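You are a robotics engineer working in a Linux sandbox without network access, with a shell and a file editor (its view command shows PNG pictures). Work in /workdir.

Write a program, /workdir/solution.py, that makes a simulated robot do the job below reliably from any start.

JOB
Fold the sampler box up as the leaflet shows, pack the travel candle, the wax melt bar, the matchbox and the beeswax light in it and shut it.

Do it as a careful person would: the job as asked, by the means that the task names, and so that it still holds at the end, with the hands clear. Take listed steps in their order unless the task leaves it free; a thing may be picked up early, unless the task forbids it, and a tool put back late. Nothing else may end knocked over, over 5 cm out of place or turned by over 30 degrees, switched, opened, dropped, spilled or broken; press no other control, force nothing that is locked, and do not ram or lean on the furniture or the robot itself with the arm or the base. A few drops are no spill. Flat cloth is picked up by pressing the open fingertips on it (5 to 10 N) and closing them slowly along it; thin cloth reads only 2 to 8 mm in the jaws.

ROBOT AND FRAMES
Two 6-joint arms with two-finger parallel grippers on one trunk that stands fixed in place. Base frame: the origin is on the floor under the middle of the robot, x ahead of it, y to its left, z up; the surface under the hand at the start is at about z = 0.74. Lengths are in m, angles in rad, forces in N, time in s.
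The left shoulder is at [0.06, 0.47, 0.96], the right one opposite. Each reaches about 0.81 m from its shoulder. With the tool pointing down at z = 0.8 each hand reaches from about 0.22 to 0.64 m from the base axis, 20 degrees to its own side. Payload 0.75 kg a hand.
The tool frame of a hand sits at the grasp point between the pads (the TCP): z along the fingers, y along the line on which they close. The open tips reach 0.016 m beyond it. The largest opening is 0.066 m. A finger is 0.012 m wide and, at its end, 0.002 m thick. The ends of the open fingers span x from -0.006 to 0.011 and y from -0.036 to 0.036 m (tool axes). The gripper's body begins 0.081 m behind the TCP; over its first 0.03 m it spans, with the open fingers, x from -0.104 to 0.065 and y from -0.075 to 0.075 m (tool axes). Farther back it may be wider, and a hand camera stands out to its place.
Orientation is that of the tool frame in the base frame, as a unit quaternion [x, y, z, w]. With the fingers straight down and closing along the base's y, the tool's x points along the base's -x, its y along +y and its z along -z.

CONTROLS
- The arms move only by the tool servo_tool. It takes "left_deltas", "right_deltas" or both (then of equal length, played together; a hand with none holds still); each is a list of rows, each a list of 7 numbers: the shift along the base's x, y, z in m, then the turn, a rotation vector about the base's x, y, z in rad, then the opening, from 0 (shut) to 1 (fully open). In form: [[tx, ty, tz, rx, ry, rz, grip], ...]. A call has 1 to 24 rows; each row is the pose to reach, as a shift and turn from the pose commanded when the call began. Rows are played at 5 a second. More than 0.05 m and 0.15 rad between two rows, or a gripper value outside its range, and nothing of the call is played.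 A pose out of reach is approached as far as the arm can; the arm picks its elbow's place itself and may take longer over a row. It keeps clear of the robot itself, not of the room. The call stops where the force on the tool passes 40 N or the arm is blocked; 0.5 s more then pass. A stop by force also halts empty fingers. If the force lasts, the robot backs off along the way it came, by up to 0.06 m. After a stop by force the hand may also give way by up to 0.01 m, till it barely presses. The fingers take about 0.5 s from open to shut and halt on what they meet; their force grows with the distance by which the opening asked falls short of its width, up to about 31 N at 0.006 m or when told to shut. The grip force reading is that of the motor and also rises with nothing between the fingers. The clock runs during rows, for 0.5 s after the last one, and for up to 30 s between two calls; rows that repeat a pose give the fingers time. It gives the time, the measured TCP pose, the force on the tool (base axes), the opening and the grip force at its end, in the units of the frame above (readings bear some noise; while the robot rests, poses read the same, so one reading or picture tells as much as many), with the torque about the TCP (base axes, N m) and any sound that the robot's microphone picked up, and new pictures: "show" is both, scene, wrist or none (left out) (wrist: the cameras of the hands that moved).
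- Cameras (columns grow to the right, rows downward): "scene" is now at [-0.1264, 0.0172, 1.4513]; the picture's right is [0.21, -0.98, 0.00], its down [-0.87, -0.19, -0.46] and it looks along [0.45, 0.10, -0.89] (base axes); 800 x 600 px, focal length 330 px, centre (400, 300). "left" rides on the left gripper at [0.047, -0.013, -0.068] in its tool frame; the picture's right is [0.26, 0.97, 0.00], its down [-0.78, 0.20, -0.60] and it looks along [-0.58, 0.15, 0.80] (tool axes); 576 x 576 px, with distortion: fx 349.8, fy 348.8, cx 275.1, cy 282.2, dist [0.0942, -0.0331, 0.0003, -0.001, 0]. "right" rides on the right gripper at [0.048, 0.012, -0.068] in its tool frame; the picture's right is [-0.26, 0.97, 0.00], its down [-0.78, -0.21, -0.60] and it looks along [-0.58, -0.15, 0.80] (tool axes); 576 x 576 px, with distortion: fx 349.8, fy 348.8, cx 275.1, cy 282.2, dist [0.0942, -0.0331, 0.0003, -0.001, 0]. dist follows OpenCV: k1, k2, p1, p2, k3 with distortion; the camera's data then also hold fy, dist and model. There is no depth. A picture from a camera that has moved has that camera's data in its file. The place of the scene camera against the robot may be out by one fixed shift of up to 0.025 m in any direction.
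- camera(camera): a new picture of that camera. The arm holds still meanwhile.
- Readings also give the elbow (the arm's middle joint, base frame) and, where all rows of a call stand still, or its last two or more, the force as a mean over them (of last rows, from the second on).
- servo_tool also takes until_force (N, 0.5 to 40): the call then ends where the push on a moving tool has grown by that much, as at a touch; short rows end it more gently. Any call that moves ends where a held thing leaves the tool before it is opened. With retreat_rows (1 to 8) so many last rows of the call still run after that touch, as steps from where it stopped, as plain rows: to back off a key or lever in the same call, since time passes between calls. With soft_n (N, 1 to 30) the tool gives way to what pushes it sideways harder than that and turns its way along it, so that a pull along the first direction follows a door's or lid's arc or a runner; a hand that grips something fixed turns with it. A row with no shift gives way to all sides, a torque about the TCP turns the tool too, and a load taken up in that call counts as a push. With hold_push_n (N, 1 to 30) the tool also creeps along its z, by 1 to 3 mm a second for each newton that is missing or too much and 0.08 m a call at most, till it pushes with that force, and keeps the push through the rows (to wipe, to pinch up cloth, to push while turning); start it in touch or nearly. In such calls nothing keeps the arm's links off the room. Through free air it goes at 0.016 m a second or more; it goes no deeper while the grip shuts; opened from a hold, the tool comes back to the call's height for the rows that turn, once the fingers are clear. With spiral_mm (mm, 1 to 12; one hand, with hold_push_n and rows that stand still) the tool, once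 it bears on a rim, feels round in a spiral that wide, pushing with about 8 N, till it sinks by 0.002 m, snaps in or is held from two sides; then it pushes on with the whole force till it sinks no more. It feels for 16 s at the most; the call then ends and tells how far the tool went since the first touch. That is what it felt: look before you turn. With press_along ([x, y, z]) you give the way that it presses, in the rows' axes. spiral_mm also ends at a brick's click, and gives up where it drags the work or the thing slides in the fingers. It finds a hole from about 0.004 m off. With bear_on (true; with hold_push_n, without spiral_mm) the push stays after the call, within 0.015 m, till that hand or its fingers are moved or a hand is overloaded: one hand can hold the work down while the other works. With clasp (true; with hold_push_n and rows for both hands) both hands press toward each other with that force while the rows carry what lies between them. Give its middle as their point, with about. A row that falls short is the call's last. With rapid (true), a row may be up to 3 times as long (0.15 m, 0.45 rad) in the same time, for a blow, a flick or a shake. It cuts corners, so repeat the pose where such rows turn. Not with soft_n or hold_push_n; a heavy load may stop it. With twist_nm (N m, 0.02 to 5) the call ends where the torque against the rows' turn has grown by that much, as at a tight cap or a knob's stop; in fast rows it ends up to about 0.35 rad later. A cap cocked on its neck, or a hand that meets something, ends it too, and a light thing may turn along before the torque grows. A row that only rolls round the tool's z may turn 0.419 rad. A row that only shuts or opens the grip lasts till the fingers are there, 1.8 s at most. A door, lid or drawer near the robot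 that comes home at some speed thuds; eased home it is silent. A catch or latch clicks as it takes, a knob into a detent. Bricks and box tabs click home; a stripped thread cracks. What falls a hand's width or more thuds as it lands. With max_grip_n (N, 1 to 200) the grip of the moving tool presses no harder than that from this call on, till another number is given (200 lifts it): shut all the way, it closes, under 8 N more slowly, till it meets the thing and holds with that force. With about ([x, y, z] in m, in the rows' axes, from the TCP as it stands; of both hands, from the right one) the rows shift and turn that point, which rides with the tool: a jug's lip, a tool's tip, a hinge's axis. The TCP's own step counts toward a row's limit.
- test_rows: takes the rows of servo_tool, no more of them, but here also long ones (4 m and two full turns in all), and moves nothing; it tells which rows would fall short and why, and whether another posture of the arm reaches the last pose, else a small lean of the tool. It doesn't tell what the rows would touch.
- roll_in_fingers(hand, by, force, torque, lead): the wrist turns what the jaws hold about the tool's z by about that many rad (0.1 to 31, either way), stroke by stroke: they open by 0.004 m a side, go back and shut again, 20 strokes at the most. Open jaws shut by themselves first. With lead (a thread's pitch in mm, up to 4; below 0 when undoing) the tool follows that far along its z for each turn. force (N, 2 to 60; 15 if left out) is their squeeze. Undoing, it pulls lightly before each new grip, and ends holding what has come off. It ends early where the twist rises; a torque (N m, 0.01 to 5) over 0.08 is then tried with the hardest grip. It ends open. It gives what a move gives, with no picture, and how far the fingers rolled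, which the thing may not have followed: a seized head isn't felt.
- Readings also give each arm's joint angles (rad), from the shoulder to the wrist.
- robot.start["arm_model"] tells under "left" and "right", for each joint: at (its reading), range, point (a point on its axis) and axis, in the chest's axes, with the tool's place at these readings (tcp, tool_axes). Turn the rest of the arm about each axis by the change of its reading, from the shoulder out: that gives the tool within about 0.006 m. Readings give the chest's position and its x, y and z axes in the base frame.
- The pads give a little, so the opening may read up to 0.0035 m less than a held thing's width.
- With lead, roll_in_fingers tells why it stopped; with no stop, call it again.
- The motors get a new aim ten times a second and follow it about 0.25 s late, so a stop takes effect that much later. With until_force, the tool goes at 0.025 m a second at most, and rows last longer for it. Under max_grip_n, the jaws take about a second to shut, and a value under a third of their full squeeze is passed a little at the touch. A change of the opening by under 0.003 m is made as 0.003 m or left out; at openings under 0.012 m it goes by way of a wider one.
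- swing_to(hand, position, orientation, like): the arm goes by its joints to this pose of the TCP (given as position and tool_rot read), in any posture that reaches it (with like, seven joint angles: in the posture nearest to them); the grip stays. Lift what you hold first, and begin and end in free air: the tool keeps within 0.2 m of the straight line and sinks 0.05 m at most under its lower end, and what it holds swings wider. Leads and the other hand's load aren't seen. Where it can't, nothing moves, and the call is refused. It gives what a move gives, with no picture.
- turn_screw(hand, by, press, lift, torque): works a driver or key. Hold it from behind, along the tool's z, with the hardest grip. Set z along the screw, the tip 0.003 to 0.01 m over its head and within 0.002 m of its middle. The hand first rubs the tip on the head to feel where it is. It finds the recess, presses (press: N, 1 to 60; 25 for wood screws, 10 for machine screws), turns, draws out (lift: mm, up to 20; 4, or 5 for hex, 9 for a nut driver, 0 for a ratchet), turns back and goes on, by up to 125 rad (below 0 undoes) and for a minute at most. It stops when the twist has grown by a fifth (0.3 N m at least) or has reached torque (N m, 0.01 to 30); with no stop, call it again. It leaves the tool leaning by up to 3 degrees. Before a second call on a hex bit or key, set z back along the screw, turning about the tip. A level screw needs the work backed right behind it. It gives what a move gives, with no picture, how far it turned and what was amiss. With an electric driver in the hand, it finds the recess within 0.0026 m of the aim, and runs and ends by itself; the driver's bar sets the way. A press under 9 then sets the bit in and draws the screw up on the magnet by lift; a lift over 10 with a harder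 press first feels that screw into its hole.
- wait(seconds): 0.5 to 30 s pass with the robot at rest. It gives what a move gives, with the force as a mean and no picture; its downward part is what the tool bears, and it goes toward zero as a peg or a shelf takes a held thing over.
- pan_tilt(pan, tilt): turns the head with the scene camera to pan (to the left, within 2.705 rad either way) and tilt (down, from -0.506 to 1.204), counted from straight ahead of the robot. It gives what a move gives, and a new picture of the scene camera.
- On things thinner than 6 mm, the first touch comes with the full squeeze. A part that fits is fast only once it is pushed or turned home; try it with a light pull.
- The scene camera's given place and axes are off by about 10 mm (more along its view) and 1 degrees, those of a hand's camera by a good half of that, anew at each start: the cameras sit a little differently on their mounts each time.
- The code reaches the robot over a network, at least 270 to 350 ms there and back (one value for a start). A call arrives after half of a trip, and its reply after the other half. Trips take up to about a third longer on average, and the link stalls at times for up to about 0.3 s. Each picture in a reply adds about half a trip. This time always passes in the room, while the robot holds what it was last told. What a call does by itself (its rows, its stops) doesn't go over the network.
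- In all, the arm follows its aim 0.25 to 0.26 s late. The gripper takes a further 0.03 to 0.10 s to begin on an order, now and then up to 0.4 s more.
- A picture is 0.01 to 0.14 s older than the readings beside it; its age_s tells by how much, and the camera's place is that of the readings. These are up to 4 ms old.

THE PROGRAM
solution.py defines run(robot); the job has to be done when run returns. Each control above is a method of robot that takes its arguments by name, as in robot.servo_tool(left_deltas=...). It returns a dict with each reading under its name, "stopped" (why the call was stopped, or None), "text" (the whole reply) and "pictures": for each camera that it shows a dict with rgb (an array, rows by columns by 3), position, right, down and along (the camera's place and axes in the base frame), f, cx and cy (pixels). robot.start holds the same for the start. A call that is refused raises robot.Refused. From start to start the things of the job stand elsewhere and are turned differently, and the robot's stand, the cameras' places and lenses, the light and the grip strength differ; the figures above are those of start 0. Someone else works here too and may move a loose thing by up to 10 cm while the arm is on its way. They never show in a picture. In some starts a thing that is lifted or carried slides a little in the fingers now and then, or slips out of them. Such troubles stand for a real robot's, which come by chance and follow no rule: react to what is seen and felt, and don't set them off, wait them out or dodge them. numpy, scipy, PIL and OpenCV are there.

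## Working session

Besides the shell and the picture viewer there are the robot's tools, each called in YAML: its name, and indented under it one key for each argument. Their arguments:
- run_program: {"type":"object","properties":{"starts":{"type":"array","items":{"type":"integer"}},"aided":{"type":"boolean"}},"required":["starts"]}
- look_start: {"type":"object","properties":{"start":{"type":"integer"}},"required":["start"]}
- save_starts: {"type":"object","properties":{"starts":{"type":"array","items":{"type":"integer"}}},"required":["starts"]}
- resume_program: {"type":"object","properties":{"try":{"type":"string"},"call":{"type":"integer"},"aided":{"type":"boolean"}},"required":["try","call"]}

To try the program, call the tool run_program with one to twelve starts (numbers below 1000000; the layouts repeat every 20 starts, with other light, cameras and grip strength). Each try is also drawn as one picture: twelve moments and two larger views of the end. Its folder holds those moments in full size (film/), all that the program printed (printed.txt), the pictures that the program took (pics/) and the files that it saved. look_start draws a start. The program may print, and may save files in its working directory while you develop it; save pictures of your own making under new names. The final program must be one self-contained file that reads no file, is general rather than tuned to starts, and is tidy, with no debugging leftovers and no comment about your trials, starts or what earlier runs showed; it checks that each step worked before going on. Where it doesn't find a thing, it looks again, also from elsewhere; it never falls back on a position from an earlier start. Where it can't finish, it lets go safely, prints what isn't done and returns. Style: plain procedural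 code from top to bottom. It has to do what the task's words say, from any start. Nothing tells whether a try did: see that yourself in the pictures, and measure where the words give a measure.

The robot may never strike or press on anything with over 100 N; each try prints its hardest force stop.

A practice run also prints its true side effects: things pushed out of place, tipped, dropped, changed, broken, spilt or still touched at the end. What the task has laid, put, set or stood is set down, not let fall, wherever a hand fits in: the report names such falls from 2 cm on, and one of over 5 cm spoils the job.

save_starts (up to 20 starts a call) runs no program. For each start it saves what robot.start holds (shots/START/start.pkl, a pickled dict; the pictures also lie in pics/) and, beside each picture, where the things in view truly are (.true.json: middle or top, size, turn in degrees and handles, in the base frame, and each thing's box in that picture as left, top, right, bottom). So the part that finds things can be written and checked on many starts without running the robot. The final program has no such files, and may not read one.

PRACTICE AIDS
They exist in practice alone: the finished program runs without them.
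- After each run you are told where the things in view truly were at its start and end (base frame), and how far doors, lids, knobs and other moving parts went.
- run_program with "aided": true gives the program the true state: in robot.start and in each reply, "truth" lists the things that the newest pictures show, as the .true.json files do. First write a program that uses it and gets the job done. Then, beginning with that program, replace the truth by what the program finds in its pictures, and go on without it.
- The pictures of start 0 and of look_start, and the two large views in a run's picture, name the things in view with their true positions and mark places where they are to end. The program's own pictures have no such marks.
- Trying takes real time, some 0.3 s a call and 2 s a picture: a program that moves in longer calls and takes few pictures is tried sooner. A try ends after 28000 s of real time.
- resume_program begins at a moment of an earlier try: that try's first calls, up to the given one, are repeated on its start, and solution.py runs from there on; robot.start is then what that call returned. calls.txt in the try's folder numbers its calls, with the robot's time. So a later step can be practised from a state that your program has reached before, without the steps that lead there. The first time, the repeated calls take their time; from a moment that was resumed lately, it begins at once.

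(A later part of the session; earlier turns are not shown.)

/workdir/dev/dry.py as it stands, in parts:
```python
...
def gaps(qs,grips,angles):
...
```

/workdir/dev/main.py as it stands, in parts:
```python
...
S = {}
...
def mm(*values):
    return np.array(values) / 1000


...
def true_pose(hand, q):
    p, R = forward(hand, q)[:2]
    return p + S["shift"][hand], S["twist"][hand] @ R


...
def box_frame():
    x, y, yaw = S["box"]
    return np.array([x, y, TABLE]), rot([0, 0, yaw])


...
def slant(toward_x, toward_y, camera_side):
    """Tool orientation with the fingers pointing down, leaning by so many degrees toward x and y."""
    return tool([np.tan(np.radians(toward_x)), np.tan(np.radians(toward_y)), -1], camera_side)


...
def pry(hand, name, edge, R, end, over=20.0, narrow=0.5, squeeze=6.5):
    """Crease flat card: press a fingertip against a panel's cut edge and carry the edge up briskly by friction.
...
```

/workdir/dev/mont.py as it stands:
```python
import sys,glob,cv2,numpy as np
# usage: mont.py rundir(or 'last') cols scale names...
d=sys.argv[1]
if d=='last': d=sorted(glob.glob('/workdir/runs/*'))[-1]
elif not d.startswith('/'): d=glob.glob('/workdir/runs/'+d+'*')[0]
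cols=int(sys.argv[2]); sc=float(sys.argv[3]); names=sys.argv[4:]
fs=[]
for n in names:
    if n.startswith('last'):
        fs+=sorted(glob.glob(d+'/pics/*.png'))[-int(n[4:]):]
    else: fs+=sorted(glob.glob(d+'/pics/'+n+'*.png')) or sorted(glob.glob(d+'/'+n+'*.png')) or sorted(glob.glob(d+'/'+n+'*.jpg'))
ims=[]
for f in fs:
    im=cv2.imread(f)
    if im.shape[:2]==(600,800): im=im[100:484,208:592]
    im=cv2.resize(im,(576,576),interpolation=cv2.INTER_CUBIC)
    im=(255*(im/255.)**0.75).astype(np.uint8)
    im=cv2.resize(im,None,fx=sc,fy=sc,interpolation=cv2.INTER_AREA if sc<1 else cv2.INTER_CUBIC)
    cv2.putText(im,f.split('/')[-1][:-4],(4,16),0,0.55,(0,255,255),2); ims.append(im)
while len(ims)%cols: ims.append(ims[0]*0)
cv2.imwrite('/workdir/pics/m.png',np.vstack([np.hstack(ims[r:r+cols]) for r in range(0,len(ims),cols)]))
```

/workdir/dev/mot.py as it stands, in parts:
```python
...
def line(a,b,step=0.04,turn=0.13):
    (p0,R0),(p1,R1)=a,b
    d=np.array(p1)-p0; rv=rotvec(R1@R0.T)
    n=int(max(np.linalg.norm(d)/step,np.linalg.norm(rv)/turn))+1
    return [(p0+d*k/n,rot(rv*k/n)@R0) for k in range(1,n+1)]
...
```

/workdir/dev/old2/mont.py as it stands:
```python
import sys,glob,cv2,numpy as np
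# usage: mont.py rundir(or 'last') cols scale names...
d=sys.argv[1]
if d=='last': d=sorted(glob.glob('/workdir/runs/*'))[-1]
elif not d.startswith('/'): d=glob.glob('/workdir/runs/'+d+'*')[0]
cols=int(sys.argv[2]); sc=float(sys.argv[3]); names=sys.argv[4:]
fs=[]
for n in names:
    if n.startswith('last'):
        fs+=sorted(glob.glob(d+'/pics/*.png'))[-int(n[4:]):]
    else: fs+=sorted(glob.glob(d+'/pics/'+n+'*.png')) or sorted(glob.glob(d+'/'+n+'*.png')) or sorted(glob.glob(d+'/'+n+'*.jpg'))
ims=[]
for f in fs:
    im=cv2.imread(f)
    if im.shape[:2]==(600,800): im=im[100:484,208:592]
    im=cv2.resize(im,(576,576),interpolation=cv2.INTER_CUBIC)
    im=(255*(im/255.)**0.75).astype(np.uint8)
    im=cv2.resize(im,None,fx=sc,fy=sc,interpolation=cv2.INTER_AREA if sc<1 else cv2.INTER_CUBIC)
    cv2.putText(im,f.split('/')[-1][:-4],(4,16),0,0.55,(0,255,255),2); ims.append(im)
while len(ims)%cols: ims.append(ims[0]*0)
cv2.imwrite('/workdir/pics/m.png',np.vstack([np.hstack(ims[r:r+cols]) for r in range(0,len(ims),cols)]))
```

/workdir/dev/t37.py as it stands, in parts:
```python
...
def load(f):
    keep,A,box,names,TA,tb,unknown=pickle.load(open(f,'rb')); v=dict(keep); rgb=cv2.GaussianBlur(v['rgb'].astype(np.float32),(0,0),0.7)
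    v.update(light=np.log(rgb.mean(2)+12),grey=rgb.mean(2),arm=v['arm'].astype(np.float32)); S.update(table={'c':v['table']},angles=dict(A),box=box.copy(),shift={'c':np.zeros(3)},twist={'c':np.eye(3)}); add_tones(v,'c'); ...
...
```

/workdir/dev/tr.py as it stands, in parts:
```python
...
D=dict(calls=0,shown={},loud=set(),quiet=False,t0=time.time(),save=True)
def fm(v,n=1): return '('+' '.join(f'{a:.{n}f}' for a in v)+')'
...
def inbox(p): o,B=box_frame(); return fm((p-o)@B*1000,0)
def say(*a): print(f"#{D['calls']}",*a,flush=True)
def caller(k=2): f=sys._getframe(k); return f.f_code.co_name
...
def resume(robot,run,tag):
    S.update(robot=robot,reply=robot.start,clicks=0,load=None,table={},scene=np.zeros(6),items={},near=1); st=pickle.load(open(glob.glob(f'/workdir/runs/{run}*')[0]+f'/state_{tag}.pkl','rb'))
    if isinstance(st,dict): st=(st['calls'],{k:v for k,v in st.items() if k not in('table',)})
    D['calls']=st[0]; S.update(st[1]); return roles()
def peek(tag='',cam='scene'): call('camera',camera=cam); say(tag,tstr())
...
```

run_program:
  starts: [0,1,4,18]
  aided: true

```text
start 0: the program ran to its end; ended at 297 s after 159 calls; force stops 2, the hardest at 40 N; side effects: sampler is still touched; sampler right side is still touched; picture: runs/093_start0/film.png
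truly, at the start (base frame, m): sampler box middle [0.471, 0.061, 0.741], turned -177.0 degrees; travel candle middle [0.411, -0.321, 0.75], turned 121.0 degrees; sampler box inside top [0.471, 0.06, 0.743], turned -177.0 degrees; wax melt bar middle [0.516, -0.34, 0.749], turned 89.0 degrees; matchbox middle [0.609, -0.269, 0.748], turned -123.0 degrees; beeswax light middle [0.419, 0.372, 0.749], turned -26.0 degrees; sampler box right front ear middle [0.354, 0.163, 0.741], turned to -0.0 degrees (shut 90.0, open 0.0); sampler box right side middle [0.36, 0.055, 0.741], turned to 0.0 degrees (shut 90.0, open 0.0); sampler box right lid wing middle [0.382, -0.154, 0.741], turned to 0.0 degrees (shut 90.0, open 0.0); sampler box front wall middle [0.465, 0.168, 0.741], turned to -0.0 degrees (shut 90.0, open 0.0); sampler box wall top middle [0.463, 0.195, 0.741], turned to -0.0 degrees (shut 90.0, open 0.0); sampler box lid flap middle [0.487, -0.242, 0.741], turned to 0.0 degrees (shut 90.0, open 0.0); sampler box inner wall middle [0.461, 0.223, 0.741], turned to 0.0 degrees (shut 90.0, open 0.0); sampler box right back ear middle [0.366, -0.05, 0.741], turned to 0.0 degrees (shut 90.0, open 0.0); sampler box lid middle [0.482, -0.146, 0.741], turned to 0.0 degrees (shut 90.0, open 0.0); sampler box back wall middle [0.476, -0.045, 0.741], turned to -0.0 degrees (shut 90.0, open 0.0)
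truly, at the end (base frame, m): sampler box middle [0.427, 0.083, 0.741], turned -176.0 degrees; travel candle middle [0.407, -0.408, 0.75], turned 100.0 degrees; sampler box inside top [0.427, 0.082, 0.743], turned -176.0 degrees; matchbox middle [0.609, -0.269, 0.748], turned -123.0 degrees; beeswax light middle [0.419, 0.372, 0.749], turned -26.0 degrees; sampler box right side middle [0.319, 0.076, 0.753], turned to 26.9 degrees (shut 90.0, open 0.0); sampler box left side middle [0.534, 0.09, 0.755], turned to 34.5 degrees (shut 90.0, open 0.0); sampler box right back ear middle [0.326, -0.029, 0.753], turned to 0.2 degrees (shut 90.0, open 0.0); sampler box front wall middle [0.42, 0.189, 0.742], turned to 0.2 degrees (shut 90.0, open 0.0); sampler box left front ear middle [0.526, 0.198, 0.755], turned to -0.1 degrees (shut 90.0, open 0.0); sampler box wall top middle [0.418, 0.217, 0.742], turned to 0.3 degrees (shut 90.0, open 0.0); sampler box right front ear middle [0.312, 0.183, 0.753], turned to -0.1 degrees (shut 90.0, open 0.0); sampler box back wall middle [0.434, -0.023, 0.741], turned to 0.0 degrees (shut 90.0, open 0.0); sampler box left back ear middle [0.541, -0.015, 0.755], turned to 0.1 degrees (shut 90.0, open 0.0); sampler box inner wall middle [0.416, 0.245, 0.742], turned to -0.1 degrees (shut 90.0, open 0.0); sampler box right lid wing middle [0.341, -0.133, 0.742], turned to 0.2 degrees (shut 90.0, open 0.0)
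truly, parts that move: sampler box right front ear turns from 90 (shut) to 0 (open) degrees: -0 at the start, -0.1 to 0.1 on the way, -0.1 at the end; sampler box right side turns from 90 (shut) to 0 (open) degrees: 0 at the start, 0 to 29.7 on the way, 26.9 at the end; sampler box right lid wing turns from 90 (shut) to 0 (open) degrees: 0 at the start, 0 to 0.2 on the way, 0.2 at the end; sampler box front wall turns from 90 (shut) to 0 (open) degrees: -0 at the start, -0.1 to 0.7 on the way, 0.2 at the end; sampler box wall top turns from 90 (shut) to 0 (open) degrees: -0 at the start, -0 to 0.5 on the way, 0.3 at the end; sampler box lid flap turns from 90 (shut) to 0 (open) degrees: 0 at the start, 0 to 0.1 on the way, 0.1 at the end; sampler box inner wall turns from 90 (shut) to 0 (open) degrees: 0 at the start, -0.1 to 0 on the way, -0.1 at the end; sampler box right back ear turns from 90 (shut) to 0 (open) degrees: 0 at the start, 0 to 0.2 on the way, 0.2 at the end
s: the move was stopped: stopped in row 8 (left hand): the force on the tool passed its limit at 40 N (the readings are from after the stop); the commanded pose is now the measured one
#125 find_box 0.95 (441 74 -176) T: box=(439 77 1 -175)
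#125 spy bar (548 -374) err (-3 -6) -1
#125 spy matchbox (610 -277) err (1 -8) -3
#125 spy candle (402 -411) err (-5 -3) -0
#125 spy light (423 372) err (4 0) -28
#127 look l 0.95 r=(0 1 -1) d=(2 -0 1)  T:side+=11 
#129 look r 0.94 r=(-1 0 1) d=(-0 1 -3)   
#133 look l 0.96 r=(0 0 -1) d=(4 -1 0)   
#141 look l 0.96 r=(-0 0 -2) d=(-2 -2 -0)  T: box=(420 79 1 -178) 
#145 look l 0.92 r=(0 -1 -0) d=(-0 -2 -1)   
#152 look r 0.93 r=(1 -0 1) d=(-3 7 3) side+=11/11  
#159 STOP stopped in row 7 (left hand): the force on the tool passed its limit a
raise sides: the move was stopped: stopped in row 7 (left hand): the force on the tool passed its limit at 40 N (the readings are from after the stop); the commanded pose is now the measured one




























































































































































































































































































































































































































































































































































































































































































































































































































































































































































































































































































































































































































































































































































































































































































































































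 end
#159 saved z

start 1: the program ran to its end; ended at 552 s after 273 calls; force stops 1, the hardest at 40 N; side effects: sampler lid is still touched; sampler right front ear is still touched; picture: runs/093_start1/film.png
truly, at the start (base frame, m): sampler box middle [0.482, -0.072, 0.741], turned 29.0 degrees; travel candle middle [0.351, -0.288, 0.75], turned -129.0 degrees; sampler box inside top [0.481, -0.07, 0.743], turned 29.0 degrees; wax melt bar middle [0.398, -0.398, 0.749], turned 7.0 degrees; matchbox middle [0.568, -0.365, 0.748], turned 47.0 degrees; beeswax light middle [0.467, 0.344, 0.749], turned 11.0 degrees; sampler box left front ear middle [0.438, -0.22, 0.741], turned to -0.0 degrees (shut 90.0, open 0.0); sampler box left lid wing middle [0.291, 0.062, 0.741], turned to 0.0 degrees (shut 90.0, open 0.0); sampler box left back ear middle [0.333, -0.034, 0.741], turned to 0.0 degrees (shut 90.0, open 0.0); sampler box lid middle [0.38, 0.109, 0.741], turned to 0.0 degrees (shut 90.0, open 0.0); sampler box back wall middle [0.43, 0.021, 0.741], turned to -0.0 degrees (shut 90.0, open 0.0); sampler box inner wall middle [0.561, -0.213, 0.741], turned to 0.0 degrees (shut 90.0, open 0.0); sampler box left side middle [0.385, -0.127, 0.741], turned to 0.0 degrees (shut 90.0, open 0.0); sampler box wall top middle [0.548, -0.189, 0.741], turned to -0.0 degrees (shut 90.0, open 0.0); sampler box front wall middle [0.534, -0.164, 0.741], turned to -0.0 degrees (shut 90.0, open 0.0); sampler box lid flap middle [0.333, 0.193, 0.741], turned to 0.0 degrees (shut 90.0, open 0.0)
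truly, at the end (base frame, m): sampler box middle [0.407, -0.08, 0.742], turned 0.0 degrees; travel candle middle [0.317, -0.323, 0.75], turned -129.0 degrees; sampler box inside top [0.407, -0.079, 0.744], turned 0.0 degrees; wax melt bar middle [0.398, -0.398, 0.749], turned 7.0 degrees; matchbox middle [0.568, -0.365, 0.748], turned 47.0 degrees; beeswax light middle [0.47, 0.409, 0.749], turned 18.0 degrees; sampler box right front ear middle [0.512, -0.182, 0.767], turned to -36.0 degrees (shut 90.0, open 0.0); sampler box lid middle [0.405, 0.127, 0.741], turned to 0.5 degrees (shut 90.0, open 0.0); sampler box back wall middle [0.406, 0.026, 0.742], turned to -0.2 degrees (shut 90.0, open 0.0); sampler box left lid wing middle [0.305, 0.129, 0.742], turned to 0.2 degrees (shut 90.0, open 0.0); sampler box right lid wing middle [0.506, 0.131, 0.742], turned to 0.2 degrees (shut 90.0, open 0.0); sampler box lid flap middle [0.405, 0.223, 0.742], turned to 0.2 degrees (shut 90.0, open 0.0); sampler box right side middle [0.494, -0.08, 0.767], turned to 88.2 degrees (shut 90.0, open 0.0); sampler box front wall middle [0.407, -0.187, 0.743], turned to 0.1 degrees (shut 90.0, open 0.0); sampler box wall top middle [0.408, -0.215, 0.743], turned to 0.3 degrees (shut 90.0, open 0.0); sampler box inner wall middle [0.408, -0.242, 0.743], turned to -0.1 degrees (shut 90.0, open 0.0)
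truly, parts that move: sampler box left front ear turns from 90 (shut) to 0 (open) degrees: -0 at the start, -25.8 to 147 on the way, 86.8 at the end; sampler box left lid wing turns from 90 (shut) to 0 (open) degrees: 0 at the start, 0 to 0.2 on the way, 0.2 at the end; sampler box left back ear turns from 90 (shut) to 0 (open) degrees: 0 at the start, -25.7 to 0.2 on the way, -9.8 at the end; sampler box lid turns from 90 (shut) to 0 (open) degrees: 0 at the start, -0.3 to 0.5 on the way, 0.5 at the end; sampler box back wall turns from 90 (shut) to 0 (open) degrees: -0 at the start, -0.6 to 0.5 on the way, -0.2 at the end; sampler box inner wall turns from 90 (shut) to 0 (open) degrees: 0 at the start, -0.1 to 0 on the way, -0.1 at the end; sampler box left side turns from 90 (shut) to 0 (open) degrees: 0 at the start, 0 to 145.6 on the way, 80.6 at the end; sampler box wall top turns from 90 (shut) to 0 (open) degrees: -0 at the start, -0 to 0.7 on the way, 0.3 at the end
ear+=-37 bear+=-37 box=(423 -81 0 -2) 
#206 == fold_ears front t=403 real=516
#208 look l 0.62 r=(-0 0 0) d=(-1 0 -4)   
#211 look l 0.67 r=(1 -0 0) d=(2 -2 -4)   
#218 look r 0.82 r=(-0 1 -1) d=(-8 7 -6) fear-=-10/-10 fear+=-37 side-=83 side+=90  
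#230 look r 0.82 r=(0 -0 1) d=(7 -1 -0) fear-=78/80 side-=81 side+=90 T: box=(416 -78 1 -3) 
#241 look r 0.82 r=(-0 0 0) d=(3 -1 0) fear-=84/87 side-=81 side+=90  
fold ears: the right hand cannot reach [ 0.481 -0.123  0.781]
#249 find_box 0.92 (415 -72 -4) 
#249 spy bar (393 -395) err (-5 3) -1
#249 spy matchbox (568 -366) err (-0 -1) -5
#249 spy candle (314 -316) err (-3 7) -0
#249 spy light (479 416) err (9 7) -12
#251 look l 0.69 r=(-1 -1 -0) d=(-2 -0 6)  T:side+=88 
#259 look l 0.83 r=(-0 0 0) d=(3 -0 0)  T:side-=81 box=(409 -81 1 1) 
#262 look l 0.88 r=(1 -1 -0) d=(2 1 -2)   
#269 look r 0.82 r=(0 0 -1) d=(-3 4 -0) fear-=84/87 fear+=-37 side-=78 side+=87  
fold ears: the right hand cannot reach [ 0.478 -0.122  0.781]




























































































































































































































































































































































































































































































































































































































































































































































































































































































































































































































































































































































































































































































































































































































































































































































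 end
#273 saved z

start 4: the program ran to its end; ended at 735 s after 353 calls; force stops 1, the hardest at 50 N; side effects: none; picture: runs/093_start4/film.png
truly, at the start (base frame, m): sampler box middle [0.453, 0.16, 0.741], turned 168.0 degrees; travel candle middle [0.602, -0.297, 0.75], turned 148.0 degrees; sampler box inside top [0.452, 0.158, 0.743], turned 168.0 degrees; wax melt bar middle [0.513, -0.352, 0.749], turned -99.0 degrees; matchbox middle [0.359, -0.276, 0.748], turned -160.0 degrees; beeswax light middle [0.444, 0.404, 0.749], turned -39.0 degrees; sampler box right back ear middle [0.323, 0.079, 0.741], turned to 0.0 degrees (shut 90.0, open 0.0); sampler box right side middle [0.344, 0.182, 0.741], turned to 0.0 degrees (shut 90.0, open 0.0); sampler box back wall middle [0.431, 0.056, 0.741], turned to -0.0 degrees (shut 90.0, open 0.0); sampler box right lid wing middle [0.312, -0.026, 0.741], turned to 0.0 degrees (shut 90.0, open 0.0); sampler box lid middle [0.411, -0.043, 0.741], turned to 0.0 degrees (shut 90.0, open 0.0); sampler box right front ear middle [0.366, 0.287, 0.741], turned to -0.0 degrees (shut 90.0, open 0.0); sampler box lid flap middle [0.392, -0.138, 0.741], turned to 0.0 degrees (shut 90.0, open 0.0); sampler box front wall middle [0.474, 0.264, 0.741], turned to -0.0 degrees (shut 90.0, open 0.0); sampler box left back ear middle [0.54, 0.034, 0.741], turned to 0.0 degrees (shut 90.0, open 0.0); sampler box left side middle [0.562, 0.138, 0.741], turned to 0.0 degrees (shut 90.0, open 0.0)
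truly, at the end (base frame, m): sampler box middle [0.437, -0.041, 0.741], turned -174.0 degrees; travel candle middle [0.607, -0.302, 0.75], turned 153.0 degrees; sampler box inside top [0.437, -0.043, 0.743], turned -174.0 degrees; wax melt bar middle [0.562, -0.391, 0.749], turned -173.0 degrees; matchbox middle [0.359, -0.413, 0.748], turned -171.0 degrees; beeswax light middle [0.444, 0.404, 0.749], turned -39.0 degrees; sampler box inner wall middle [0.425, 0.067, 0.809], turned to 36.2 degrees (shut 90.0, open 0.0); sampler box wall top middle [0.425, 0.073, 0.783], turned to 19.4 degrees (shut 90.0, open 0.0); sampler box front wall middle [0.427, 0.056, 0.76], turned to 50.2 degrees (shut 90.0, open 0.0); sampler box right front ear middle [0.368, 0.034, 0.769], turned to 82.4 degrees (shut 90.0, open 0.0); sampler box left front ear middle [0.488, 0.045, 0.769], turned to 86.6 degrees (shut 90.0, open 0.0); sampler box right lid wing middle [0.359, -0.261, 0.742], turned to 0.3 degrees (shut 90.0, open 0.0); sampler box right side middle [0.348, -0.051, 0.766], turned to 82.7 degrees (shut 90.0, open 0.0); sampler box lid middle [0.459, -0.247, 0.742], turned to -0.1 degrees (shut 90.0, open 0.0); sampler box left side middle [0.526, -0.031, 0.766], turned to 84.2 degrees (shut 90.0, open 0.0); sampler box lid flap middle [0.47, -0.343, 0.742], turned to 0.1 degrees (shut 90.0, open 0.0)
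truly, parts that move: sampler box right back ear turns from 90 (shut) to 0 (open) degrees: 0 at the start, -23.6 to 142.9 on the way, 66.5 at the end; sampler box right side turns from 90 (shut) to 0 (open) degrees: 0 at the start, 0 to 144.8 on the way, 82.7 at the end; sampler box back wall turns from 90 (shut) to 0 (open) degrees: -0 at the start, -2 to 0.6 on the way, 0.1 at the end; sampler box right lid wing turns from 90 (shut) to 0 (open) degrees: 0 at the start, 0 to 0.3 on the way, 0.3 at the end; sampler box lid turns from 90 (shut) to 0 (open) degrees: 0 at the start, -0.3 to 1.4 on the way, -0.1 at the end; sampler box right front ear turns from 90 (shut) to 0 (open) degrees: -0 at the start, -23.6 to 142.5 on the way, 82.4 at the end; sampler box lid flap turns from 90 (shut) to 0 (open) degrees: 0 at the start, 0 to 0.2 on the way, 0.1 at the end; sampler box front wall turns from 90 (shut) to 0 (open) degrees: -0 at the start, -0.4 to 91.6 on the way, 50.2 at the end
ve was stopped: stopped in row 6 (left hand): the force on the tool passed its limit at 50 N (the readings are from after the stop); the commanded pose is now the measured one
#321 find_box 0.81 (423 -27 -180) T:top=37 inner=15 bear-=71
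#321 spy bar (568 -397) err (6 -6) 2
#321 spy matchbox (365 -422) err (6 -9) -3
#321 spy candle (606 -301) err (4 -4) -0
#321 spy light (447 405) err (3 1) -15
#323 look r 0.53 r=(-1 0 -2) d=(3 2 -3)  T:front=50 side-=82 
#327 look r 0.86 r=(-0 -0 -1) d=(5 -4 2)   
#333 look l 0.44 FAILED r=(-1 -0 -5) d=(-6 6 -1) front=30/50 top=74/37 inner=0/15  
#333 find_box 0.21 (449 -32 -159) 
#333 look l 0.34 FAILED r=(-0 -0 3) d=(5 -8 0) front=-1/50 top=114/37 inner=-1/15  
#335 look l 0.51 r=(-1 -0 -4) d=(-4 2 -2) front=43/50 top=63 inner=-6/15  
#339 F l 37 (-19 24 22) go:1068
#340 F l 37 (-21 22 22) go:1068
#343 STOP stopped in row 4 (left hand): the held thing left the tool; the comman
roll front: the inner wall's tabs have not clicked home




























































































































































































































































































































































































































































































































































































































































































































































































































































































































































































































































































































































































































































































































































































































































































































































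 end
#353 saved z

start 18: the program ran to its end; ended at 779 s after 368 calls; force stops 0; side effects: sampler is still touched; picture: runs/093_start18/film.png
truly, at the start (base frame, m): sampler box middle [0.33, 0.031, 0.741], turned 175.0 degrees; travel candle middle [0.303, -0.377, 0.75], turned 62.0 degrees; sampler box inside top [0.33, 0.029, 0.743], turned 175.0 degrees; wax melt bar middle [0.657, -0.252, 0.749], turned 48.0 degrees; matchbox middle [0.478, -0.328, 0.748], turned -47.0 degrees; beeswax light middle [0.55, 0.284, 0.749], turned 149.0 degrees; sampler box front wall middle [0.339, 0.137, 0.741], turned to -0.0 degrees (shut 90.0, open 0.0); sampler box wall top middle [0.341, 0.164, 0.741], turned to -0.0 degrees (shut 90.0, open 0.0); sampler box left side middle [0.441, 0.022, 0.741], turned to 0.0 degrees (shut 90.0, open 0.0); sampler box left front ear middle [0.449, 0.129, 0.741], turned to -0.0 degrees (shut 90.0, open 0.0); sampler box inner wall middle [0.343, 0.192, 0.741], turned to 0.0 degrees (shut 90.0, open 0.0); sampler box right side middle [0.219, 0.04, 0.741], turned to 0.0 degrees (shut 90.0, open 0.0); sampler box right front ear middle [0.228, 0.147, 0.741], turned to -0.0 degrees (shut 90.0, open 0.0); sampler box back wall middle [0.321, -0.075, 0.741], turned to -0.0 degrees (shut 90.0, open 0.0); sampler box left back ear middle [0.432, -0.084, 0.741], turned to 0.0 degrees (shut 90.0, open 0.0); sampler box right back ear middle [0.211, -0.066, 0.741], turned to 0.0 degrees (shut 90.0, open 0.0)
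truly, at the end (base frame, m): sampler box middle [0.418, -0.034, 0.741], turned -179.0 degrees; travel candle middle [0.303, -0.377, 0.75], turned 62.0 degrees; sampler box inside top [0.418, -0.035, 0.743], turned -179.0 degrees; wax melt bar middle [0.657, -0.252, 0.749], turned 48.0 degrees; matchbox middle [0.551, -0.36, 0.748], turned 12.0 degrees; beeswax light middle [0.55, 0.284, 0.749], turned 149.0 degrees; sampler box back wall middle [0.42, -0.14, 0.741], turned to 0.1 degrees (shut 90.0, open 0.0); sampler box right back ear middle [0.355, -0.119, 0.77], turned to 78.3 degrees (shut 90.0, open 0.0); sampler box right front ear middle [0.354, 0.048, 0.771], turned to 81.3 degrees (shut 90.0, open 0.0); sampler box right side middle [0.327, -0.035, 0.766], turned to 80.0 degrees (shut 90.0, open 0.0); sampler box left side middle [0.507, -0.032, 0.766], turned to 83.5 degrees (shut 90.0, open 0.0); sampler box wall top middle [0.416, 0.1, 0.742], turned to -0.1 degrees (shut 90.0, open 0.0); sampler box front wall middle [0.416, 0.072, 0.742], turned to 0.0 degrees (shut 90.0, open 0.0); sampler box inner wall middle [0.415, 0.128, 0.742], turned to 0.1 degrees (shut 90.0, open 0.0); sampler box left front ear middle [0.477, 0.047, 0.769], turned to 87.6 degrees (shut 90.0, open 0.0); sampler box lid middle [0.421, -0.241, 0.742], turned to -0.0 degrees (shut 90.0, open 0.0)
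truly, parts that move: sampler box front wall turns from 90 (shut) to 0 (open) degrees: -0 at the start, -2.4 to 0.9 on the way, 0 at the end; sampler box wall top turns from 90 (shut) to 0 (open) degrees: -0 at the start, -0.3 to 0.8 on the way, -0.1 at the end; sampler box left side turns from 90 (shut) to 0 (open) degrees: 0 at the start, 0 to 144.8 on the way, 83.5 at the end; sampler box left front ear turns from 90 (shut) to 0 (open) degrees: -0 at the start, -23.3 to 152.6 on the way, 87.6 at the end; sampler box inner wall turns from 90 (shut) to 0 (open) degrees: 0 at the start, -0.1 to 1.4 on the way, 0.1 at the end; sampler box right side turns from 90 (shut) to 0 (open) degrees: 0 at the start, 0 to 144.7 on the way, 80 at the end; sampler box right front ear turns from 90 (shut) to 0 (open) degrees: -0 at the start, -23.4 to 138.3 on the way, 81.3 at the end; sampler box back wall turns from 90 (shut) to 0 (open) degrees: -0 at the start, -1.2 to 1 on the way, 0.1 at the end
03 spy candle (312 -382) err (9 -5) -0
#303 spy light (553 281) err (3 -3) 25
#305 look r 0.65 r=(-1 1 0) d=(6 4 15)  T:side+=81 side-=82 bear-=68 
#309 look r 0.55 r=(-0 -0 -2) d=(-5 4 -17)   
#314 look l 0.79 r=(-0 -0 2) d=(3 3 -2) front=0/-0 top=-6/-0 inner=4/-0 T:side-=92 bear-=60 box=(417 -12 2 -178) tilt=1 
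#321 look l 0.82 r=(0 0 -0) d=(0 2 -2) front=-4/0 top=1/0 inner=1/-0 T:side-=84 bear-=68 
#328 look l 0.84 r=(0 -0 0) d=(-1 2 -2) front=-4/0 top=2/-0 inner=-0/0 T: box=(418 -16 0 -178) 
#335 look l 0.83 r=(0 0 1) d=(-1 1 -2) front=-4/0 top=1/-0 inner=0/0  
#342 look l 0.84 r=(0 0 0) d=(-1 2 -2) front=-4/0 top=1/-0 inner=1/0 T: box=(418 -21 0 -179) 
#349 look l 0.82 r=(-0 0 -0) d=(1 9 -2) front=-4/0 top=2/-0 inner=-0/0 T:bear+=78 box=(417 -29 0 -179) 
#356 look l 0.83 r=(-0 -0 0) d=(-1 3 -3) front=-4/0 top=1/-0 inner=0/0 T: box=(417 -32 0 -179) 
#363 look l 0.82 r=(0 0 0) d=(-1 -0 -2) front=-4/0 top=1/-0 inner=1/0  
roll front: the front wall does not come up




























































































































































































































































































































































































































































































































































































































































































































































































































































































































































































































































































































































































































































































































































































































































































































































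 end
#368 saved z
```

```bash
cd /workdir; for r in runs/093*; do echo $r; grep -v "^$" $r/printed.txt | grep -v "look . [01]\.[0-9]* r=\|spy .*err\|mount\|find_box" | cut -c1-150| head -50; done
```

```text
runs/093_start0
#0 == find_blank t=0 real=0
#9 == clear_away wax melt bar t=20 real=23
#21 == clear_away matchbox t=44 real=51
#21 == clear_away travel candle t=44 real=51
#33 == clear_away beeswax light t=64 real=79
#33 == raise_sides t=64 real=79
#121 STOP stopped in row 8 (left hand): the force on the tool passed its limit a
raise sides: the move was stopped: stopped in row 8 (left hand): the force on the tool passed its limit at 40 N (the readings are from after the stop)
#159 STOP stopped in row 7 (left hand): the force on the tool passed its limit a
raise sides: the move was stopped: stopped in row 7 (left hand): the force on the tool passed its limit at 40 N (the readings are from after the stop)
 end
#159 saved z
runs/093_start1
#0 == find_blank t=0 real=0
#9 == clear_away wax melt bar t=22 real=24
#9 == clear_away matchbox t=22 real=24
#9 == clear_away travel candle t=22 real=24
#22 == clear_away beeswax light t=45 real=51
#34 == raise_sides t=66 real=80
#54 look r 0.23 FAILED r=(1 1 -0) d=(-3 -11 -6)  T: box=(447 -83 1 11) 
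#145 STOP stopped in row 9 (right hand): the force on the tool passed its limit 
raise sides: the move was stopped: stopped in row 9 (right hand): the force on the tool passed its limit at 40 N (the readings are from after the stop
#206 == fold_ears front t=403 real=516
fold ears: the right hand cannot reach [ 0.481 -0.123  0.781]
fold ears: the right hand cannot reach [ 0.478 -0.122  0.781]
 end
#273 saved z
runs/093_start18
#0 == find_blank t=0 real=0
#9 == clear_away wax melt bar t=20 real=23
#9 == clear_away matchbox t=20 real=23
#21 == clear_away travel candle t=42 real=48
#21 == clear_away beeswax light t=42 real=48
#21 == raise_sides t=42 real=48
#135 == fold_ears front t=270 real=354
#182 == fold_ears back t=388 real=532
#226 == roll_front t=494 real=680
roll front: the front wall does not come up
roll front: the front wall does not come up
 end
#368 saved z
runs/093_start4
#0 == find_blank t=0 real=0
#9 == clear_away wax melt bar t=20 real=23
#13 spy bar False 
#29 == clear_away matchbox t=54 real=66
#41 == clear_away travel candle t=74 real=95
#41 == clear_away beeswax light t=74 real=95
#41 == raise_sides t=74 real=95
#173 == fold_ears front t=332 real=428
#211 == fold_ears back t=422 real=564
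#255 == roll_front t=527 real=702
#278 look l 0.35 FAILED r=(-0 0 -2) d=(-1 -4 7) front=31/0 top=1/-0 inner=-1 T:bear+=65 side-=92 bear-=76 box=(417 -20 0 179) 
#317 STOP stopped in row 6 (left hand): the force on the tool passed its limit a
roll front: the move was stopped: stopped in row 6 (left hand): the force on the tool passed its limit at 50 N (the readings are from after the stop);
#333 look l 0.44 FAILED r=(-1 -0 -5) d=(-6 6 -1) front=30/50 top=74/37 inner=0/15  
#333 look l 0.34 FAILED r=(-0 -0 3) d=(5 -8 0) front=-1/50 top=114/37 inner=-1/15  
#339 F l 37 (-19 24 22) go:1068
#340 F l 37 (-21 22 22) go:1068
#343 STOP stopped in row 4 (left hand): the held thing left the tool; the comman
roll front: the inner wall's tabs have not clicked home
 end
#353 saved z
```

```bash
cd /workdir; python3 - <<'E'
s=open('dev/tr.py').read()
s=s.replace('''def say(*a): print(f"#{D['calls']}",*a,flush=True)''','''def say(*a): print(f"#{D['calls']}",*a,flush=True,file=None if D.get('print') else open('trace.txt','a'))
M.print=lambda *a:(print(*a),say(*a))''')
open('dev/tr.py','w').write(s)
E
cat > dev/lg.py <<'E'
import sys,glob,pickle; sys.path.insert(0,'/workdir/dev')
from main import *
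import main as M
d=glob.glob('/workdir/runs/'+sys.argv[1])[0]; a,b=int(sys.argv[2]),int(sys.argv[3])
sts=sorted(int(f.split('_')[-1][:-4]) for f in glob.glob(d+'/state_[0-9]*.pkl')); S.update(pickle.load(open(d+f'/state_{max(s for s in sts if s<=a)}.pkl','rb'))[1])
o,B=box_frame(); fm=lambda v,n=0:'('+' '.join(f'{a:.{n}f}' for a in v)+')'; line={}
for c,h,cmd,q,F,Mo,side,g in pickle.load(open(d+'/log.pkl','rb')):
    if a<=c<=b:
        p,R=true_pose(h,q); line[c]=line.get(c,'')+f" {h[0]} tip{fm((p+R@[0.003,0,0.016]-o)@B*1000)} miss{fm((p-true_pose(h,g)[0])@B*1000)} F{fm(F@B)} q5={np.degrees(q[4]):.0f} |"
for c in line: print(c,line[c])
E
python3 dev/lg.py 093_start0 117 121; python3 dev/lg.py 093_start0 156 159;  python3 dev/lg.py 093_start1 141 145; grep -A3 "^#13[0-9] look\|^#12[0-9] look" runs/093_start1/printed.txt | head
```

```text
117  l tip(-36 -22 7) miss(-11 11 25) F(-2 0 22) q5=37 | r tip(111 21 9) miss(1 1 -1) F(1 2 2) q5=38 |
118  l tip(-36 -22 7) miss(-11 11 25) F(-1 0 22) q5=37 | r tip(109 20 10) miss(-1 -0 -0) F(-1 -2 -3) q5=37 |
119  l tip(-36 -22 7) miss(-11 11 25) F(-2 0 22) q5=37 | r tip(110 20 10) miss(-1 -0 -0) F(-3 -5 -4) q5=37 |
120  l tip(-35 -22 7) miss(-28 4 31) F(-11 -1 23) q5=37 | r tip(102 23 7) miss(31 -19 8) F(20 1 2) q5=37 |
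121  l tip(-36 -23 7) miss(-16 8 27) F(-4 -2 13) q5=37 | r tip(109 21 11) miss(37 -5 -25) F(-3 -8 -2) q5=52 |
156  l tip(-40 -24 7) miss(-11 11 25) F(-6 9 20) q5=36 | r tip(109 21 10) miss(0 0 -1) F(-3 -4 -2) q5=38 |
157  l tip(-40 -24 7) miss(-11 11 25) F(-6 9 19) q5=36 | r tip(109 19 11) miss(1 -1 -0) F(-6 -9 -4) q5=38 |
158  l tip(-40 -25 7) miss(-24 5 29) F(-16 6 21) q5=36 | r tip(101 23 10) miss(27 -9 -1) F(14 -1 -1) q5=38 |
159  l tip(-43 -28 8) miss(-18 5 27) F(-0 -2 2) q5=36 | r tip(106 19 19) miss(34 -7 -16) F(-3 -8 -0) q5=56 |
141  l tip(-109 19 13) miss(0 -1 3) F(4 -9 -4) q5=40 | r tip(34 -20 8) miss(9 11 26) F(-0 -1 24) q5=40 |
142  l tip(-110 22 8) miss(-1 2 -2) F(2 -2 2) q5=40 | r tip(34 -20 8) miss(9 11 26) F(-0 -1 24) q5=40 |
143  l tip(-110 21 8) miss(-0 1 -2) F(1 -2 -3) q5=40 | r tip(34 -20 8) miss(9 11 26) F(-1 -2 24) q5=40 |
144  l tip(-99 23 7) miss(-22 -16 10) F(-15 -0 0) q5=41 | r tip(35 -20 8) miss(23 5 30) F(8 -0 25) q5=40 |
145  l tip(-101 17 31) miss(-28 -8 -5) F(2 -5 0) q5=62 | r tip(37 -22 8) miss(15 7 28) F(0 -1 2) q5=40 |
#123 look r 0.88 r=(-1 0 -0) d=(-0 8 1)   
#130 look l 0.99 r=(-1 0 1) d=(-12 -10 4) side-=-0/0  
#138 look l 0.98 r=(-0 -0 1) d=(-2 -1 1) side-=6/6  
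#145 STOP stopped in row 9 (right hand): the force on the tool passed its limit 
raise sides: the move was stopped: stopped in row 9 (right hand): the force on the tool passed its limit at 40 N (the readings are from after the stop); the commanded pose is now the measured one
#149 find_box 0.93 (430 -74 -1) T: box=(427 -79 1 0)
```

```bash
cd /workdir; cat >> dev/lg.py <<'E'
if len(sys.argv)>4:
    import dry; Q={}; C={}
    for c,h,cmd,q,F,Mo,side,g in pickle.load(open(d+'/log.pkl','rb')):
        if a<=c<=b:
            Q[h]=q; C[h]=cmd
            if h=='right': print(c,dry.gaps(Q,S['grip'],S['angles'])['hands'],dry.gaps(C,S['grip'],S['angles'])['hands'],*[(k[0],np.degrees(Q[k]).round(1),((C[k]-Q[k])*1000).round()) for k in HANDS])
E
python3 dev/lg.py 093_start0 119 121 g; python3 dev/lg.py 093_start0 159 159 g;  python3 dev/lg.py 093_start1 145 145 g; python3 - <<'E'
import cv2,glob,numpy as np
a=cv2.imread('/workdir/runs/093_start0/film.png')[600:1000]
b=cv2.imread(sorted(glob.glob('/workdir/runs/093_start0/film/*'))[-1])
c=cv2.resize(b[110:230,210:370],None,fx=5,fy=5,interpolation=cv2.INTER_CUBIC)
cv2.imwrite('/workdir/pics/m.png',np.hstack([(255*(c/255.)**0.55).astype(np.uint8),cv2.resize((255*(a[:,760:1160]/255.)**0.6).astype(np.uint8),(600,600))]))
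E
```

```text
119  l tip(-36 -22 7) miss(-11 11 25) F(-2 0 22) q5=37 | r tip(110 20 10) miss(-1 -0 -0) F(-3 -5 -4) q5=37 |
120  l tip(-35 -22 7) miss(-28 4 31) F(-11 -1 23) q5=37 | r tip(102 23 7) miss(31 -19 8) F(20 1 2) q5=37 |
121  l tip(-36 -23 7) miss(-16 8 27) F(-4 -2 13) q5=37 | r tip(109 21 11) miss(37 -5 -25) F(-3 -8 -2) q5=52 |
119 (0.06, 'finger/forearm') (0.06, 'finger/forearm') ('l', array([33.4, 45.2, 87. , 47.1, 36.6, 91.8]), array([ -0.,  32.,  21., -26.,   1., -17.])) ('r', array([ 61. ,  46.3,  78.3,   9.4,  37. , -33.8]), array([ -2., -51.,  10.,  -0.,   8.,  -2.]))
120 (0.06, 'finger/forearm') (np.float64(0.045391070001562256), 'cam/finger') ('l', array([33.5, 45.1, 87. , 46.6, 36.7, 91.9]), array([ 29.,  39.,  29., -32.,  17., -39.])) ('r', array([ 60.7,  46.9,  77.6,   7.4,  37.3, -33.6]), array([-61., -31., -18., -34., -11., -21.]))
121 (np.float64(0.05166900391127213), 'rail/d405') (np.float64(0.0411580506432216), 'cam/finger') ('l', array([33.4, 45. , 87. , 45.8, 36.6, 91.1]), array([ 7., 38., 23., -8.,  6., -9.])) ('r', array([ 57.4,  50.9,  68.4,  19.5,  51.5, -42.1]), array([-107.,   62., -215.,  121.,  226.,  -37.]))
159  l tip(-43 -28 8) miss(-18 5 27) F(-0 -2 2) q5=36 | r tip(106 19 19) miss(34 -7 -16) F(-3 -8 -0) q5=56 |
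159 (np.float64(0.050554369287558125), 'rail/d405') (np.float64(0.045181371370793526), 'cam/finger') ('l', array([32.2, 44.7, 87.9, 47.6, 36.3, 90.8]), array([  8.,  38.,  19., -30.,   8., -16.])) ('r', array([ 56.6,  52.7,  63.8,  22.8,  55.8, -41.5]), array([ -81.,   41., -148.,   57.,  139.,   -7.]))
145  l tip(-101 17 31) miss(-28 -8 -5) F(2 -5 0) q5=62 | r tip(37 -22 8) miss(15 7 28) F(0 -1 2) q5=40 |
145 (np.float64(0.0400480165152344), 'rail/cam') (np.float64(0.04015920111960238), 'finger/cam') ('l', array([ 56.3,  54.8,  57.3,  21.4,  62.2, -39.9]), array([-58.,  23., -83.,  21.,  58.,  -2.])) ('r', array([33.5, 46.6, 84.3, 39.9, 39.5, 91.4]), array([ 12.,  37.,  22., -23.,  -3., -19.]))
```

View /workdir/pics/m.png

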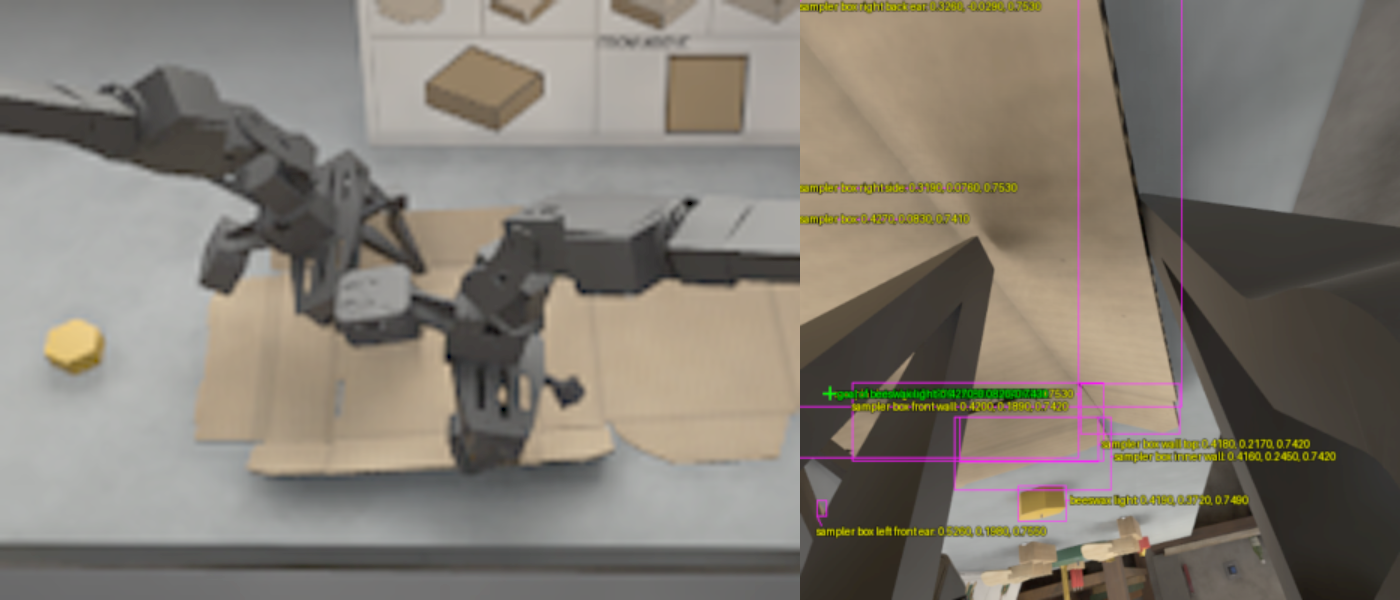

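```bash
cd /workdir; python3 - <<'E'
s=open('dev/tr.py').read()
s=s.replace('''glob.glob(f'/workdir/runs/{run}*')[0]''','''sorted(glob.glob(f'/workdir/runs/{run}*'))[0]''')
open('dev/tr.py','w').write(s)
E
cat > solution.py <<'E'
import sys; sys.path.insert(0,'/workdir/dev')
from tr import *
@guarded
def run(robot):
    f,b,n=resume(robot,'093_start0','152'); D.update(print=True)
    near, near_edge, near_R = ("side", n), mm(136 * n, 25, 0), slant(-8 * n, -18, Y)
    old=M.call
    def c(name,**a):
        if name=='servo_tool' and len(a.get('left_deltas',[]))>7:
            for l,r in zip(a['left_deltas'],a['right_deltas']): print(fm(np.array(l[:6])*1000,0),fm(np.array(r[:6])*1000,0))
            r=old(name,**a); print(r['text'][:900]); return r
        return old(name,**a)
    M.call=c
    pry(b,near,near_edge,near_R,{near:80.0},20,0.5,6.5); peek()
E
cat runs/093_start18/printed.txt | grep -v "^$" | sed -n '/fold_ears front/,/#303/p' | cut -c1-160
```

```text
#135 == fold_ears front t=270 real=354
#137 look r 0.65 r=(1 0 2) d=(5 -7 -9)   
#140 look r 0.68 r=(1 -1 -1) d=(11 2 1)   
#147 look l 0.84 r=(2 0 1) d=(-16 -3 -9) fear+=-8/-8 fear-=-8 side+=82 side-=82 T: box=(410 74 1 180) 
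#157 look l 0.85 r=(-0 -0 -0) d=(3 -1 -0) fear+=76/78 side+=82 side-=82  
#166 look l 0.82 r=(0 -0 -0) d=(3 -1 0) fear+=80/82 side+=82 side-=82 T: box=(405 75 1 -179) 
#179 look l 0.81 r=(-0 0 0) d=(-1 0 -0) fear-=86/88 side+=82 side-=83  
#182 == fold_ears back t=388 real=532
#184 look r 0.74 r=(-1 1 2) d=(-1 -0 0)   
#192 look r 0.83 r=(0 -0 -0) d=(-0 2 0)  T:side+=82 box=(412 -21 1 180) 
#195 look l 0.77 r=(-1 0 -1) d=(4 -2 2)   
#200 look r 0.93 r=(1 -1 2) d=(2 -1 -1) bear+=-8/-8 bear-=-8/-8 side+=81 side-=83  
#210 look r 0.94 r=(-0 -0 0) d=(3 -1 -1) bear+=81/81 side+=83 side-=83 T: box=(409 -19 1 179) 
#223 look r 0.92 r=(0 0 -0) d=(1 -0 0) bear-=86/85 side+=84 side-=83  
#226 == roll_front t=494 real=680
#228 look r 0.90 r=(-0 0 -0) d=(0 -0 1)  T:side+=84 
#232 look r 0.61 r=(-1 -0 -1) d=(-3 7 -14)   
#239 look l 0.87 r=(-0 -1 2) d=(-4 7 -7) front=-4/0 top=4/-0 inner=-2/0 T:bear-=72 box=(423 -20 0 180) 
#246 look l 0.87 r=(-0 0 -0) d=(4 -4 -1) front=-5/0 top=3/-0 inner=-0/0 T: box=(419 -16 0 180) 
#253 look l 0.86 r=(-0 -0 -0) d=(0 1 -3) front=-5/0 top=3/-0 inner=-0/0  
#260 look l 0.88 r=(-0 -0 -0) d=(1 -1 -2) front=-5/0 top=2/-0 inner=-0/0  
#270 look l 0.88 r=(-0 0 -0) d=(1 1 -3) front=-5/0 top=2/-0 inner=1/0  
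#277 look l 0.85 r=(-0 -0 -0) d=(1 1 -3) front=-5/0 top=2/-0 inner=-0/0  
#284 look l 0.87 r=(-0 -0 -0) d=(1 0 -2) front=-5/0 top=2/-0 inner=0/0  
#294 look l 0.87 r=(-0 -0 -0) d=(-0 1 -1) front=-5/0 top=2/-0 inner=1/0  
roll front: the front wall does not come up
#303 find_box 0.94 (419 -19 -179) T:bear+=76 box=(412 -13 1 -179)
```

resume_program:
  try: "093_start0"
  call: 152
  aided: true

```text
start 0: the program ran to its end; ended at 297 s after 7 calls; force stops 2, the hardest at 40 N; side effects: sampler is still touched; sampler right side is still touched; picture: runs/094_start0/film.png
truly, at the start (base frame, m): sampler box middle [0.471, 0.061, 0.741], turned -177.0 degrees; travel candle middle [0.411, -0.321, 0.75], turned 121.0 degrees; sampler box inside top [0.471, 0.06, 0.743], turned -177.0 degrees; wax melt bar middle [0.516, -0.34, 0.749], turned 89.0 degrees; matchbox middle [0.609, -0.269, 0.748], turned -123.0 degrees; beeswax light middle [0.419, 0.372, 0.749], turned -26.0 degrees; sampler box right front ear middle [0.354, 0.163, 0.741], turned to -0.0 degrees (shut 90.0, open 0.0); sampler box right side middle [0.36, 0.055, 0.741], turned to 0.0 degrees (shut 90.0, open 0.0); sampler box right lid wing middle [0.382, -0.154, 0.741], turned to 0.0 degrees (shut 90.0, open 0.0); sampler box front wall middle [0.465, 0.168, 0.741], turned to -0.0 degrees (shut 90.0, open 0.0); sampler box wall top middle [0.463, 0.195, 0.741], turned to -0.0 degrees (shut 90.0, open 0.0); sampler box lid flap middle [0.487, -0.242, 0.741], turned to 0.0 degrees (shut 90.0, open 0.0); sampler box inner wall middle [0.461, 0.223, 0.741], turned to 0.0 degrees (shut 90.0, open 0.0); sampler box right back ear middle [0.366, -0.05, 0.741],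 turned to 0.0 degrees (shut 90.0, open 0.0); sampler box lid middle [0.482, -0.146, 0.741], turned to 0.0 degrees (shut 90.0, open 0.0); sampler box back wall middle [0.476, -0.045, 0.741], turned to -0.0 degrees (shut 90.0, open 0.0)
truly, at the end (base frame, m): sampler box middle [0.428, 0.083, 0.741], turned -176.0 degrees; travel candle middle [0.407, -0.408, 0.75], turned 100.0 degrees; sampler box inside top [0.428, 0.082, 0.743], turned -176.0 degrees; matchbox middle [0.609, -0.269, 0.748], turned -123.0 degrees; beeswax light middle [0.419, 0.372, 0.749], turned -26.0 degrees; sampler box right side middle [0.319, 0.076, 0.752], turned to 24.0 degrees (shut 90.0, open 0.0); sampler box left side middle [0.535, 0.09, 0.755], turned to 34.6 degrees (shut 90.0, open 0.0); sampler box right back ear middle [0.326, -0.029, 0.752], turned to 0.2 degrees (shut 90.0, open 0.0); sampler box front wall middle [0.421, 0.189, 0.742], turned to 0.5 degrees (shut 90.0, open 0.0); sampler box left front ear middle [0.528, 0.197, 0.755], turned to -0.1 degrees (shut 90.0, open 0.0); sampler box wall top middle [0.419, 0.217, 0.742], turned to 0.3 degrees (shut 90.0, open 0.0); sampler box back wall middle [0.435, -0.023, 0.742], turned to 0.0 degrees (shut 90.0, open 0.0); sampler box right front ear middle [0.312, 0.183, 0.751], turned to -0.1 degrees (shut 90.0, open 0.0); sampler box left back ear middle [0.541, -0.015, 0.755], turned to 0.1 degrees (shut 90.0, open 0.0); sampler box inner wall middle [0.418, 0.244, 0.742], turned to -0.1 degrees (shut 90.0, open 0.0); sampler box right lid wing middle [0.341, -0.133, 0.742], turned to 0.1 degrees (shut 90.0, open 0.0)
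truly, parts that move: sampler box right front ear turns from 90 (shut) to 0 (open) degrees: -0 at the start, -0.1 to 0.1 on the way, -0.1 at the end; sampler box right side turns from 90 (shut) to 0 (open) degrees: 0 at the start, 0 to 24.6 on the way, 24 at the end; sampler box right lid wing turns from 90 (shut) to 0 (open) degrees: 0 at the start, 0 to 0.1 on the way, 0.1 at the end; sampler box front wall turns from 90 (shut) to 0 (open) degrees: -0 at the start, -0.1 to 0.7 on the way, 0.5 at the end; sampler box wall top turns from 90 (shut) to 0 (open) degrees: -0 at the start, -0 to 0.5 on the way, 0.3 at the end; sampler box lid flap turns from 90 (shut) to 0 (open) degrees: 0 at the start, 0 to 0.1 on the way, 0.1 at the end; sampler box inner wall turns from 90 (shut) to 0 (open) degrees: 0 at the start, -0.1 to 0 on the way, -0.1 at the end; sampler box right back ear turns from 90 (shut) to 0 (open) degrees: 0 at the start, 0 to 0.2 on the way, 0.2 at the end
(0 0 0 0 0 0) (0 0 0 0 0 0)
(0 0 0 0 0 0) (0 0 0 0 0 0)
(0 0 0 0 0 0) (-4 -8 -23 -41 70 -1)
(0 0 0 0 0 0) (0 -9 -19 -36 153 1)
(1 0 0 -1 -1 5) (4 -9 -15 -28 259 5)
(4 2 1 -4 -2 17) (-1 -6 -10 -17 390 15)
(8 3 2 -7 -4 31) (-5 5 23 19 378 30)
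(9 4 3 -8 -4 37) (-1 -1 -2 -15 411 20)
#159 STOP stopped in row 7 (left hand): the force on the tool passed its limit a
time: 296.6
left_position: [0.4702, 0.1089, 0.7606]
left_tool_rot: [0.708, -0.647, 0.208, 0.193]
left_contact_force: [1.8, 1.2, 2.0]
left_moment: [0.0, 0.21, -0.18]
left_width: 0.0659
left_finger_force: 0.0
left_joint angles: [0.562, 0.78, 0.0, 1.534, 0.831, 0.628, 1.585]
left_elbow: [0.2739, 0.3351, 1.1309]
right_position: [0.3235, 0.0438, 0.7693]
right_tool_rot: [-0.674, 0.718, 0.168, 0.051]
right_contact_force: [2.5, 8.1, 0.5]
right_moment: [-0.07, 0.06, -0.02]
right_width: 0.0394
right_finger_force: 1.9
right_joint angles: [0.995, 0.913, 0.0, 1.141, 0.377, 0.939, -0.716]
right_elbow: [0.209, -0.24, 1.096]
left joints allow a turn about the tool's z of: [4.538, -1.396]
right joints allow a turn about the tool's z of: [3.665, -2.269]
chest position: [0.0001, -0.0, 0.9599]
chest axes: [[1.0, 0.0, 0.0002], [0.0, 1.0, 0.0], [-0.0002, 0.0, 1.0]]
head pan, tilt: [0.0, 1.002]
stops so far: 2
ERR Failed('the move was stopped: stopped in row 7 (left hand): the force on the tool passed its limit at 40 N (the readings are from after the stop); the commanded pose is now the measured one') ['run:14', 'pry:958', 'push:64', 'push:883', 'drive:239']
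#159 saved z
```

```bash
cd /workdir; python3 dev/mont.py 093_start18 3 0.85 fit0137 fit0140 fit0147 fit0228 fit0232 fit0246
```

```text
(no output)
```

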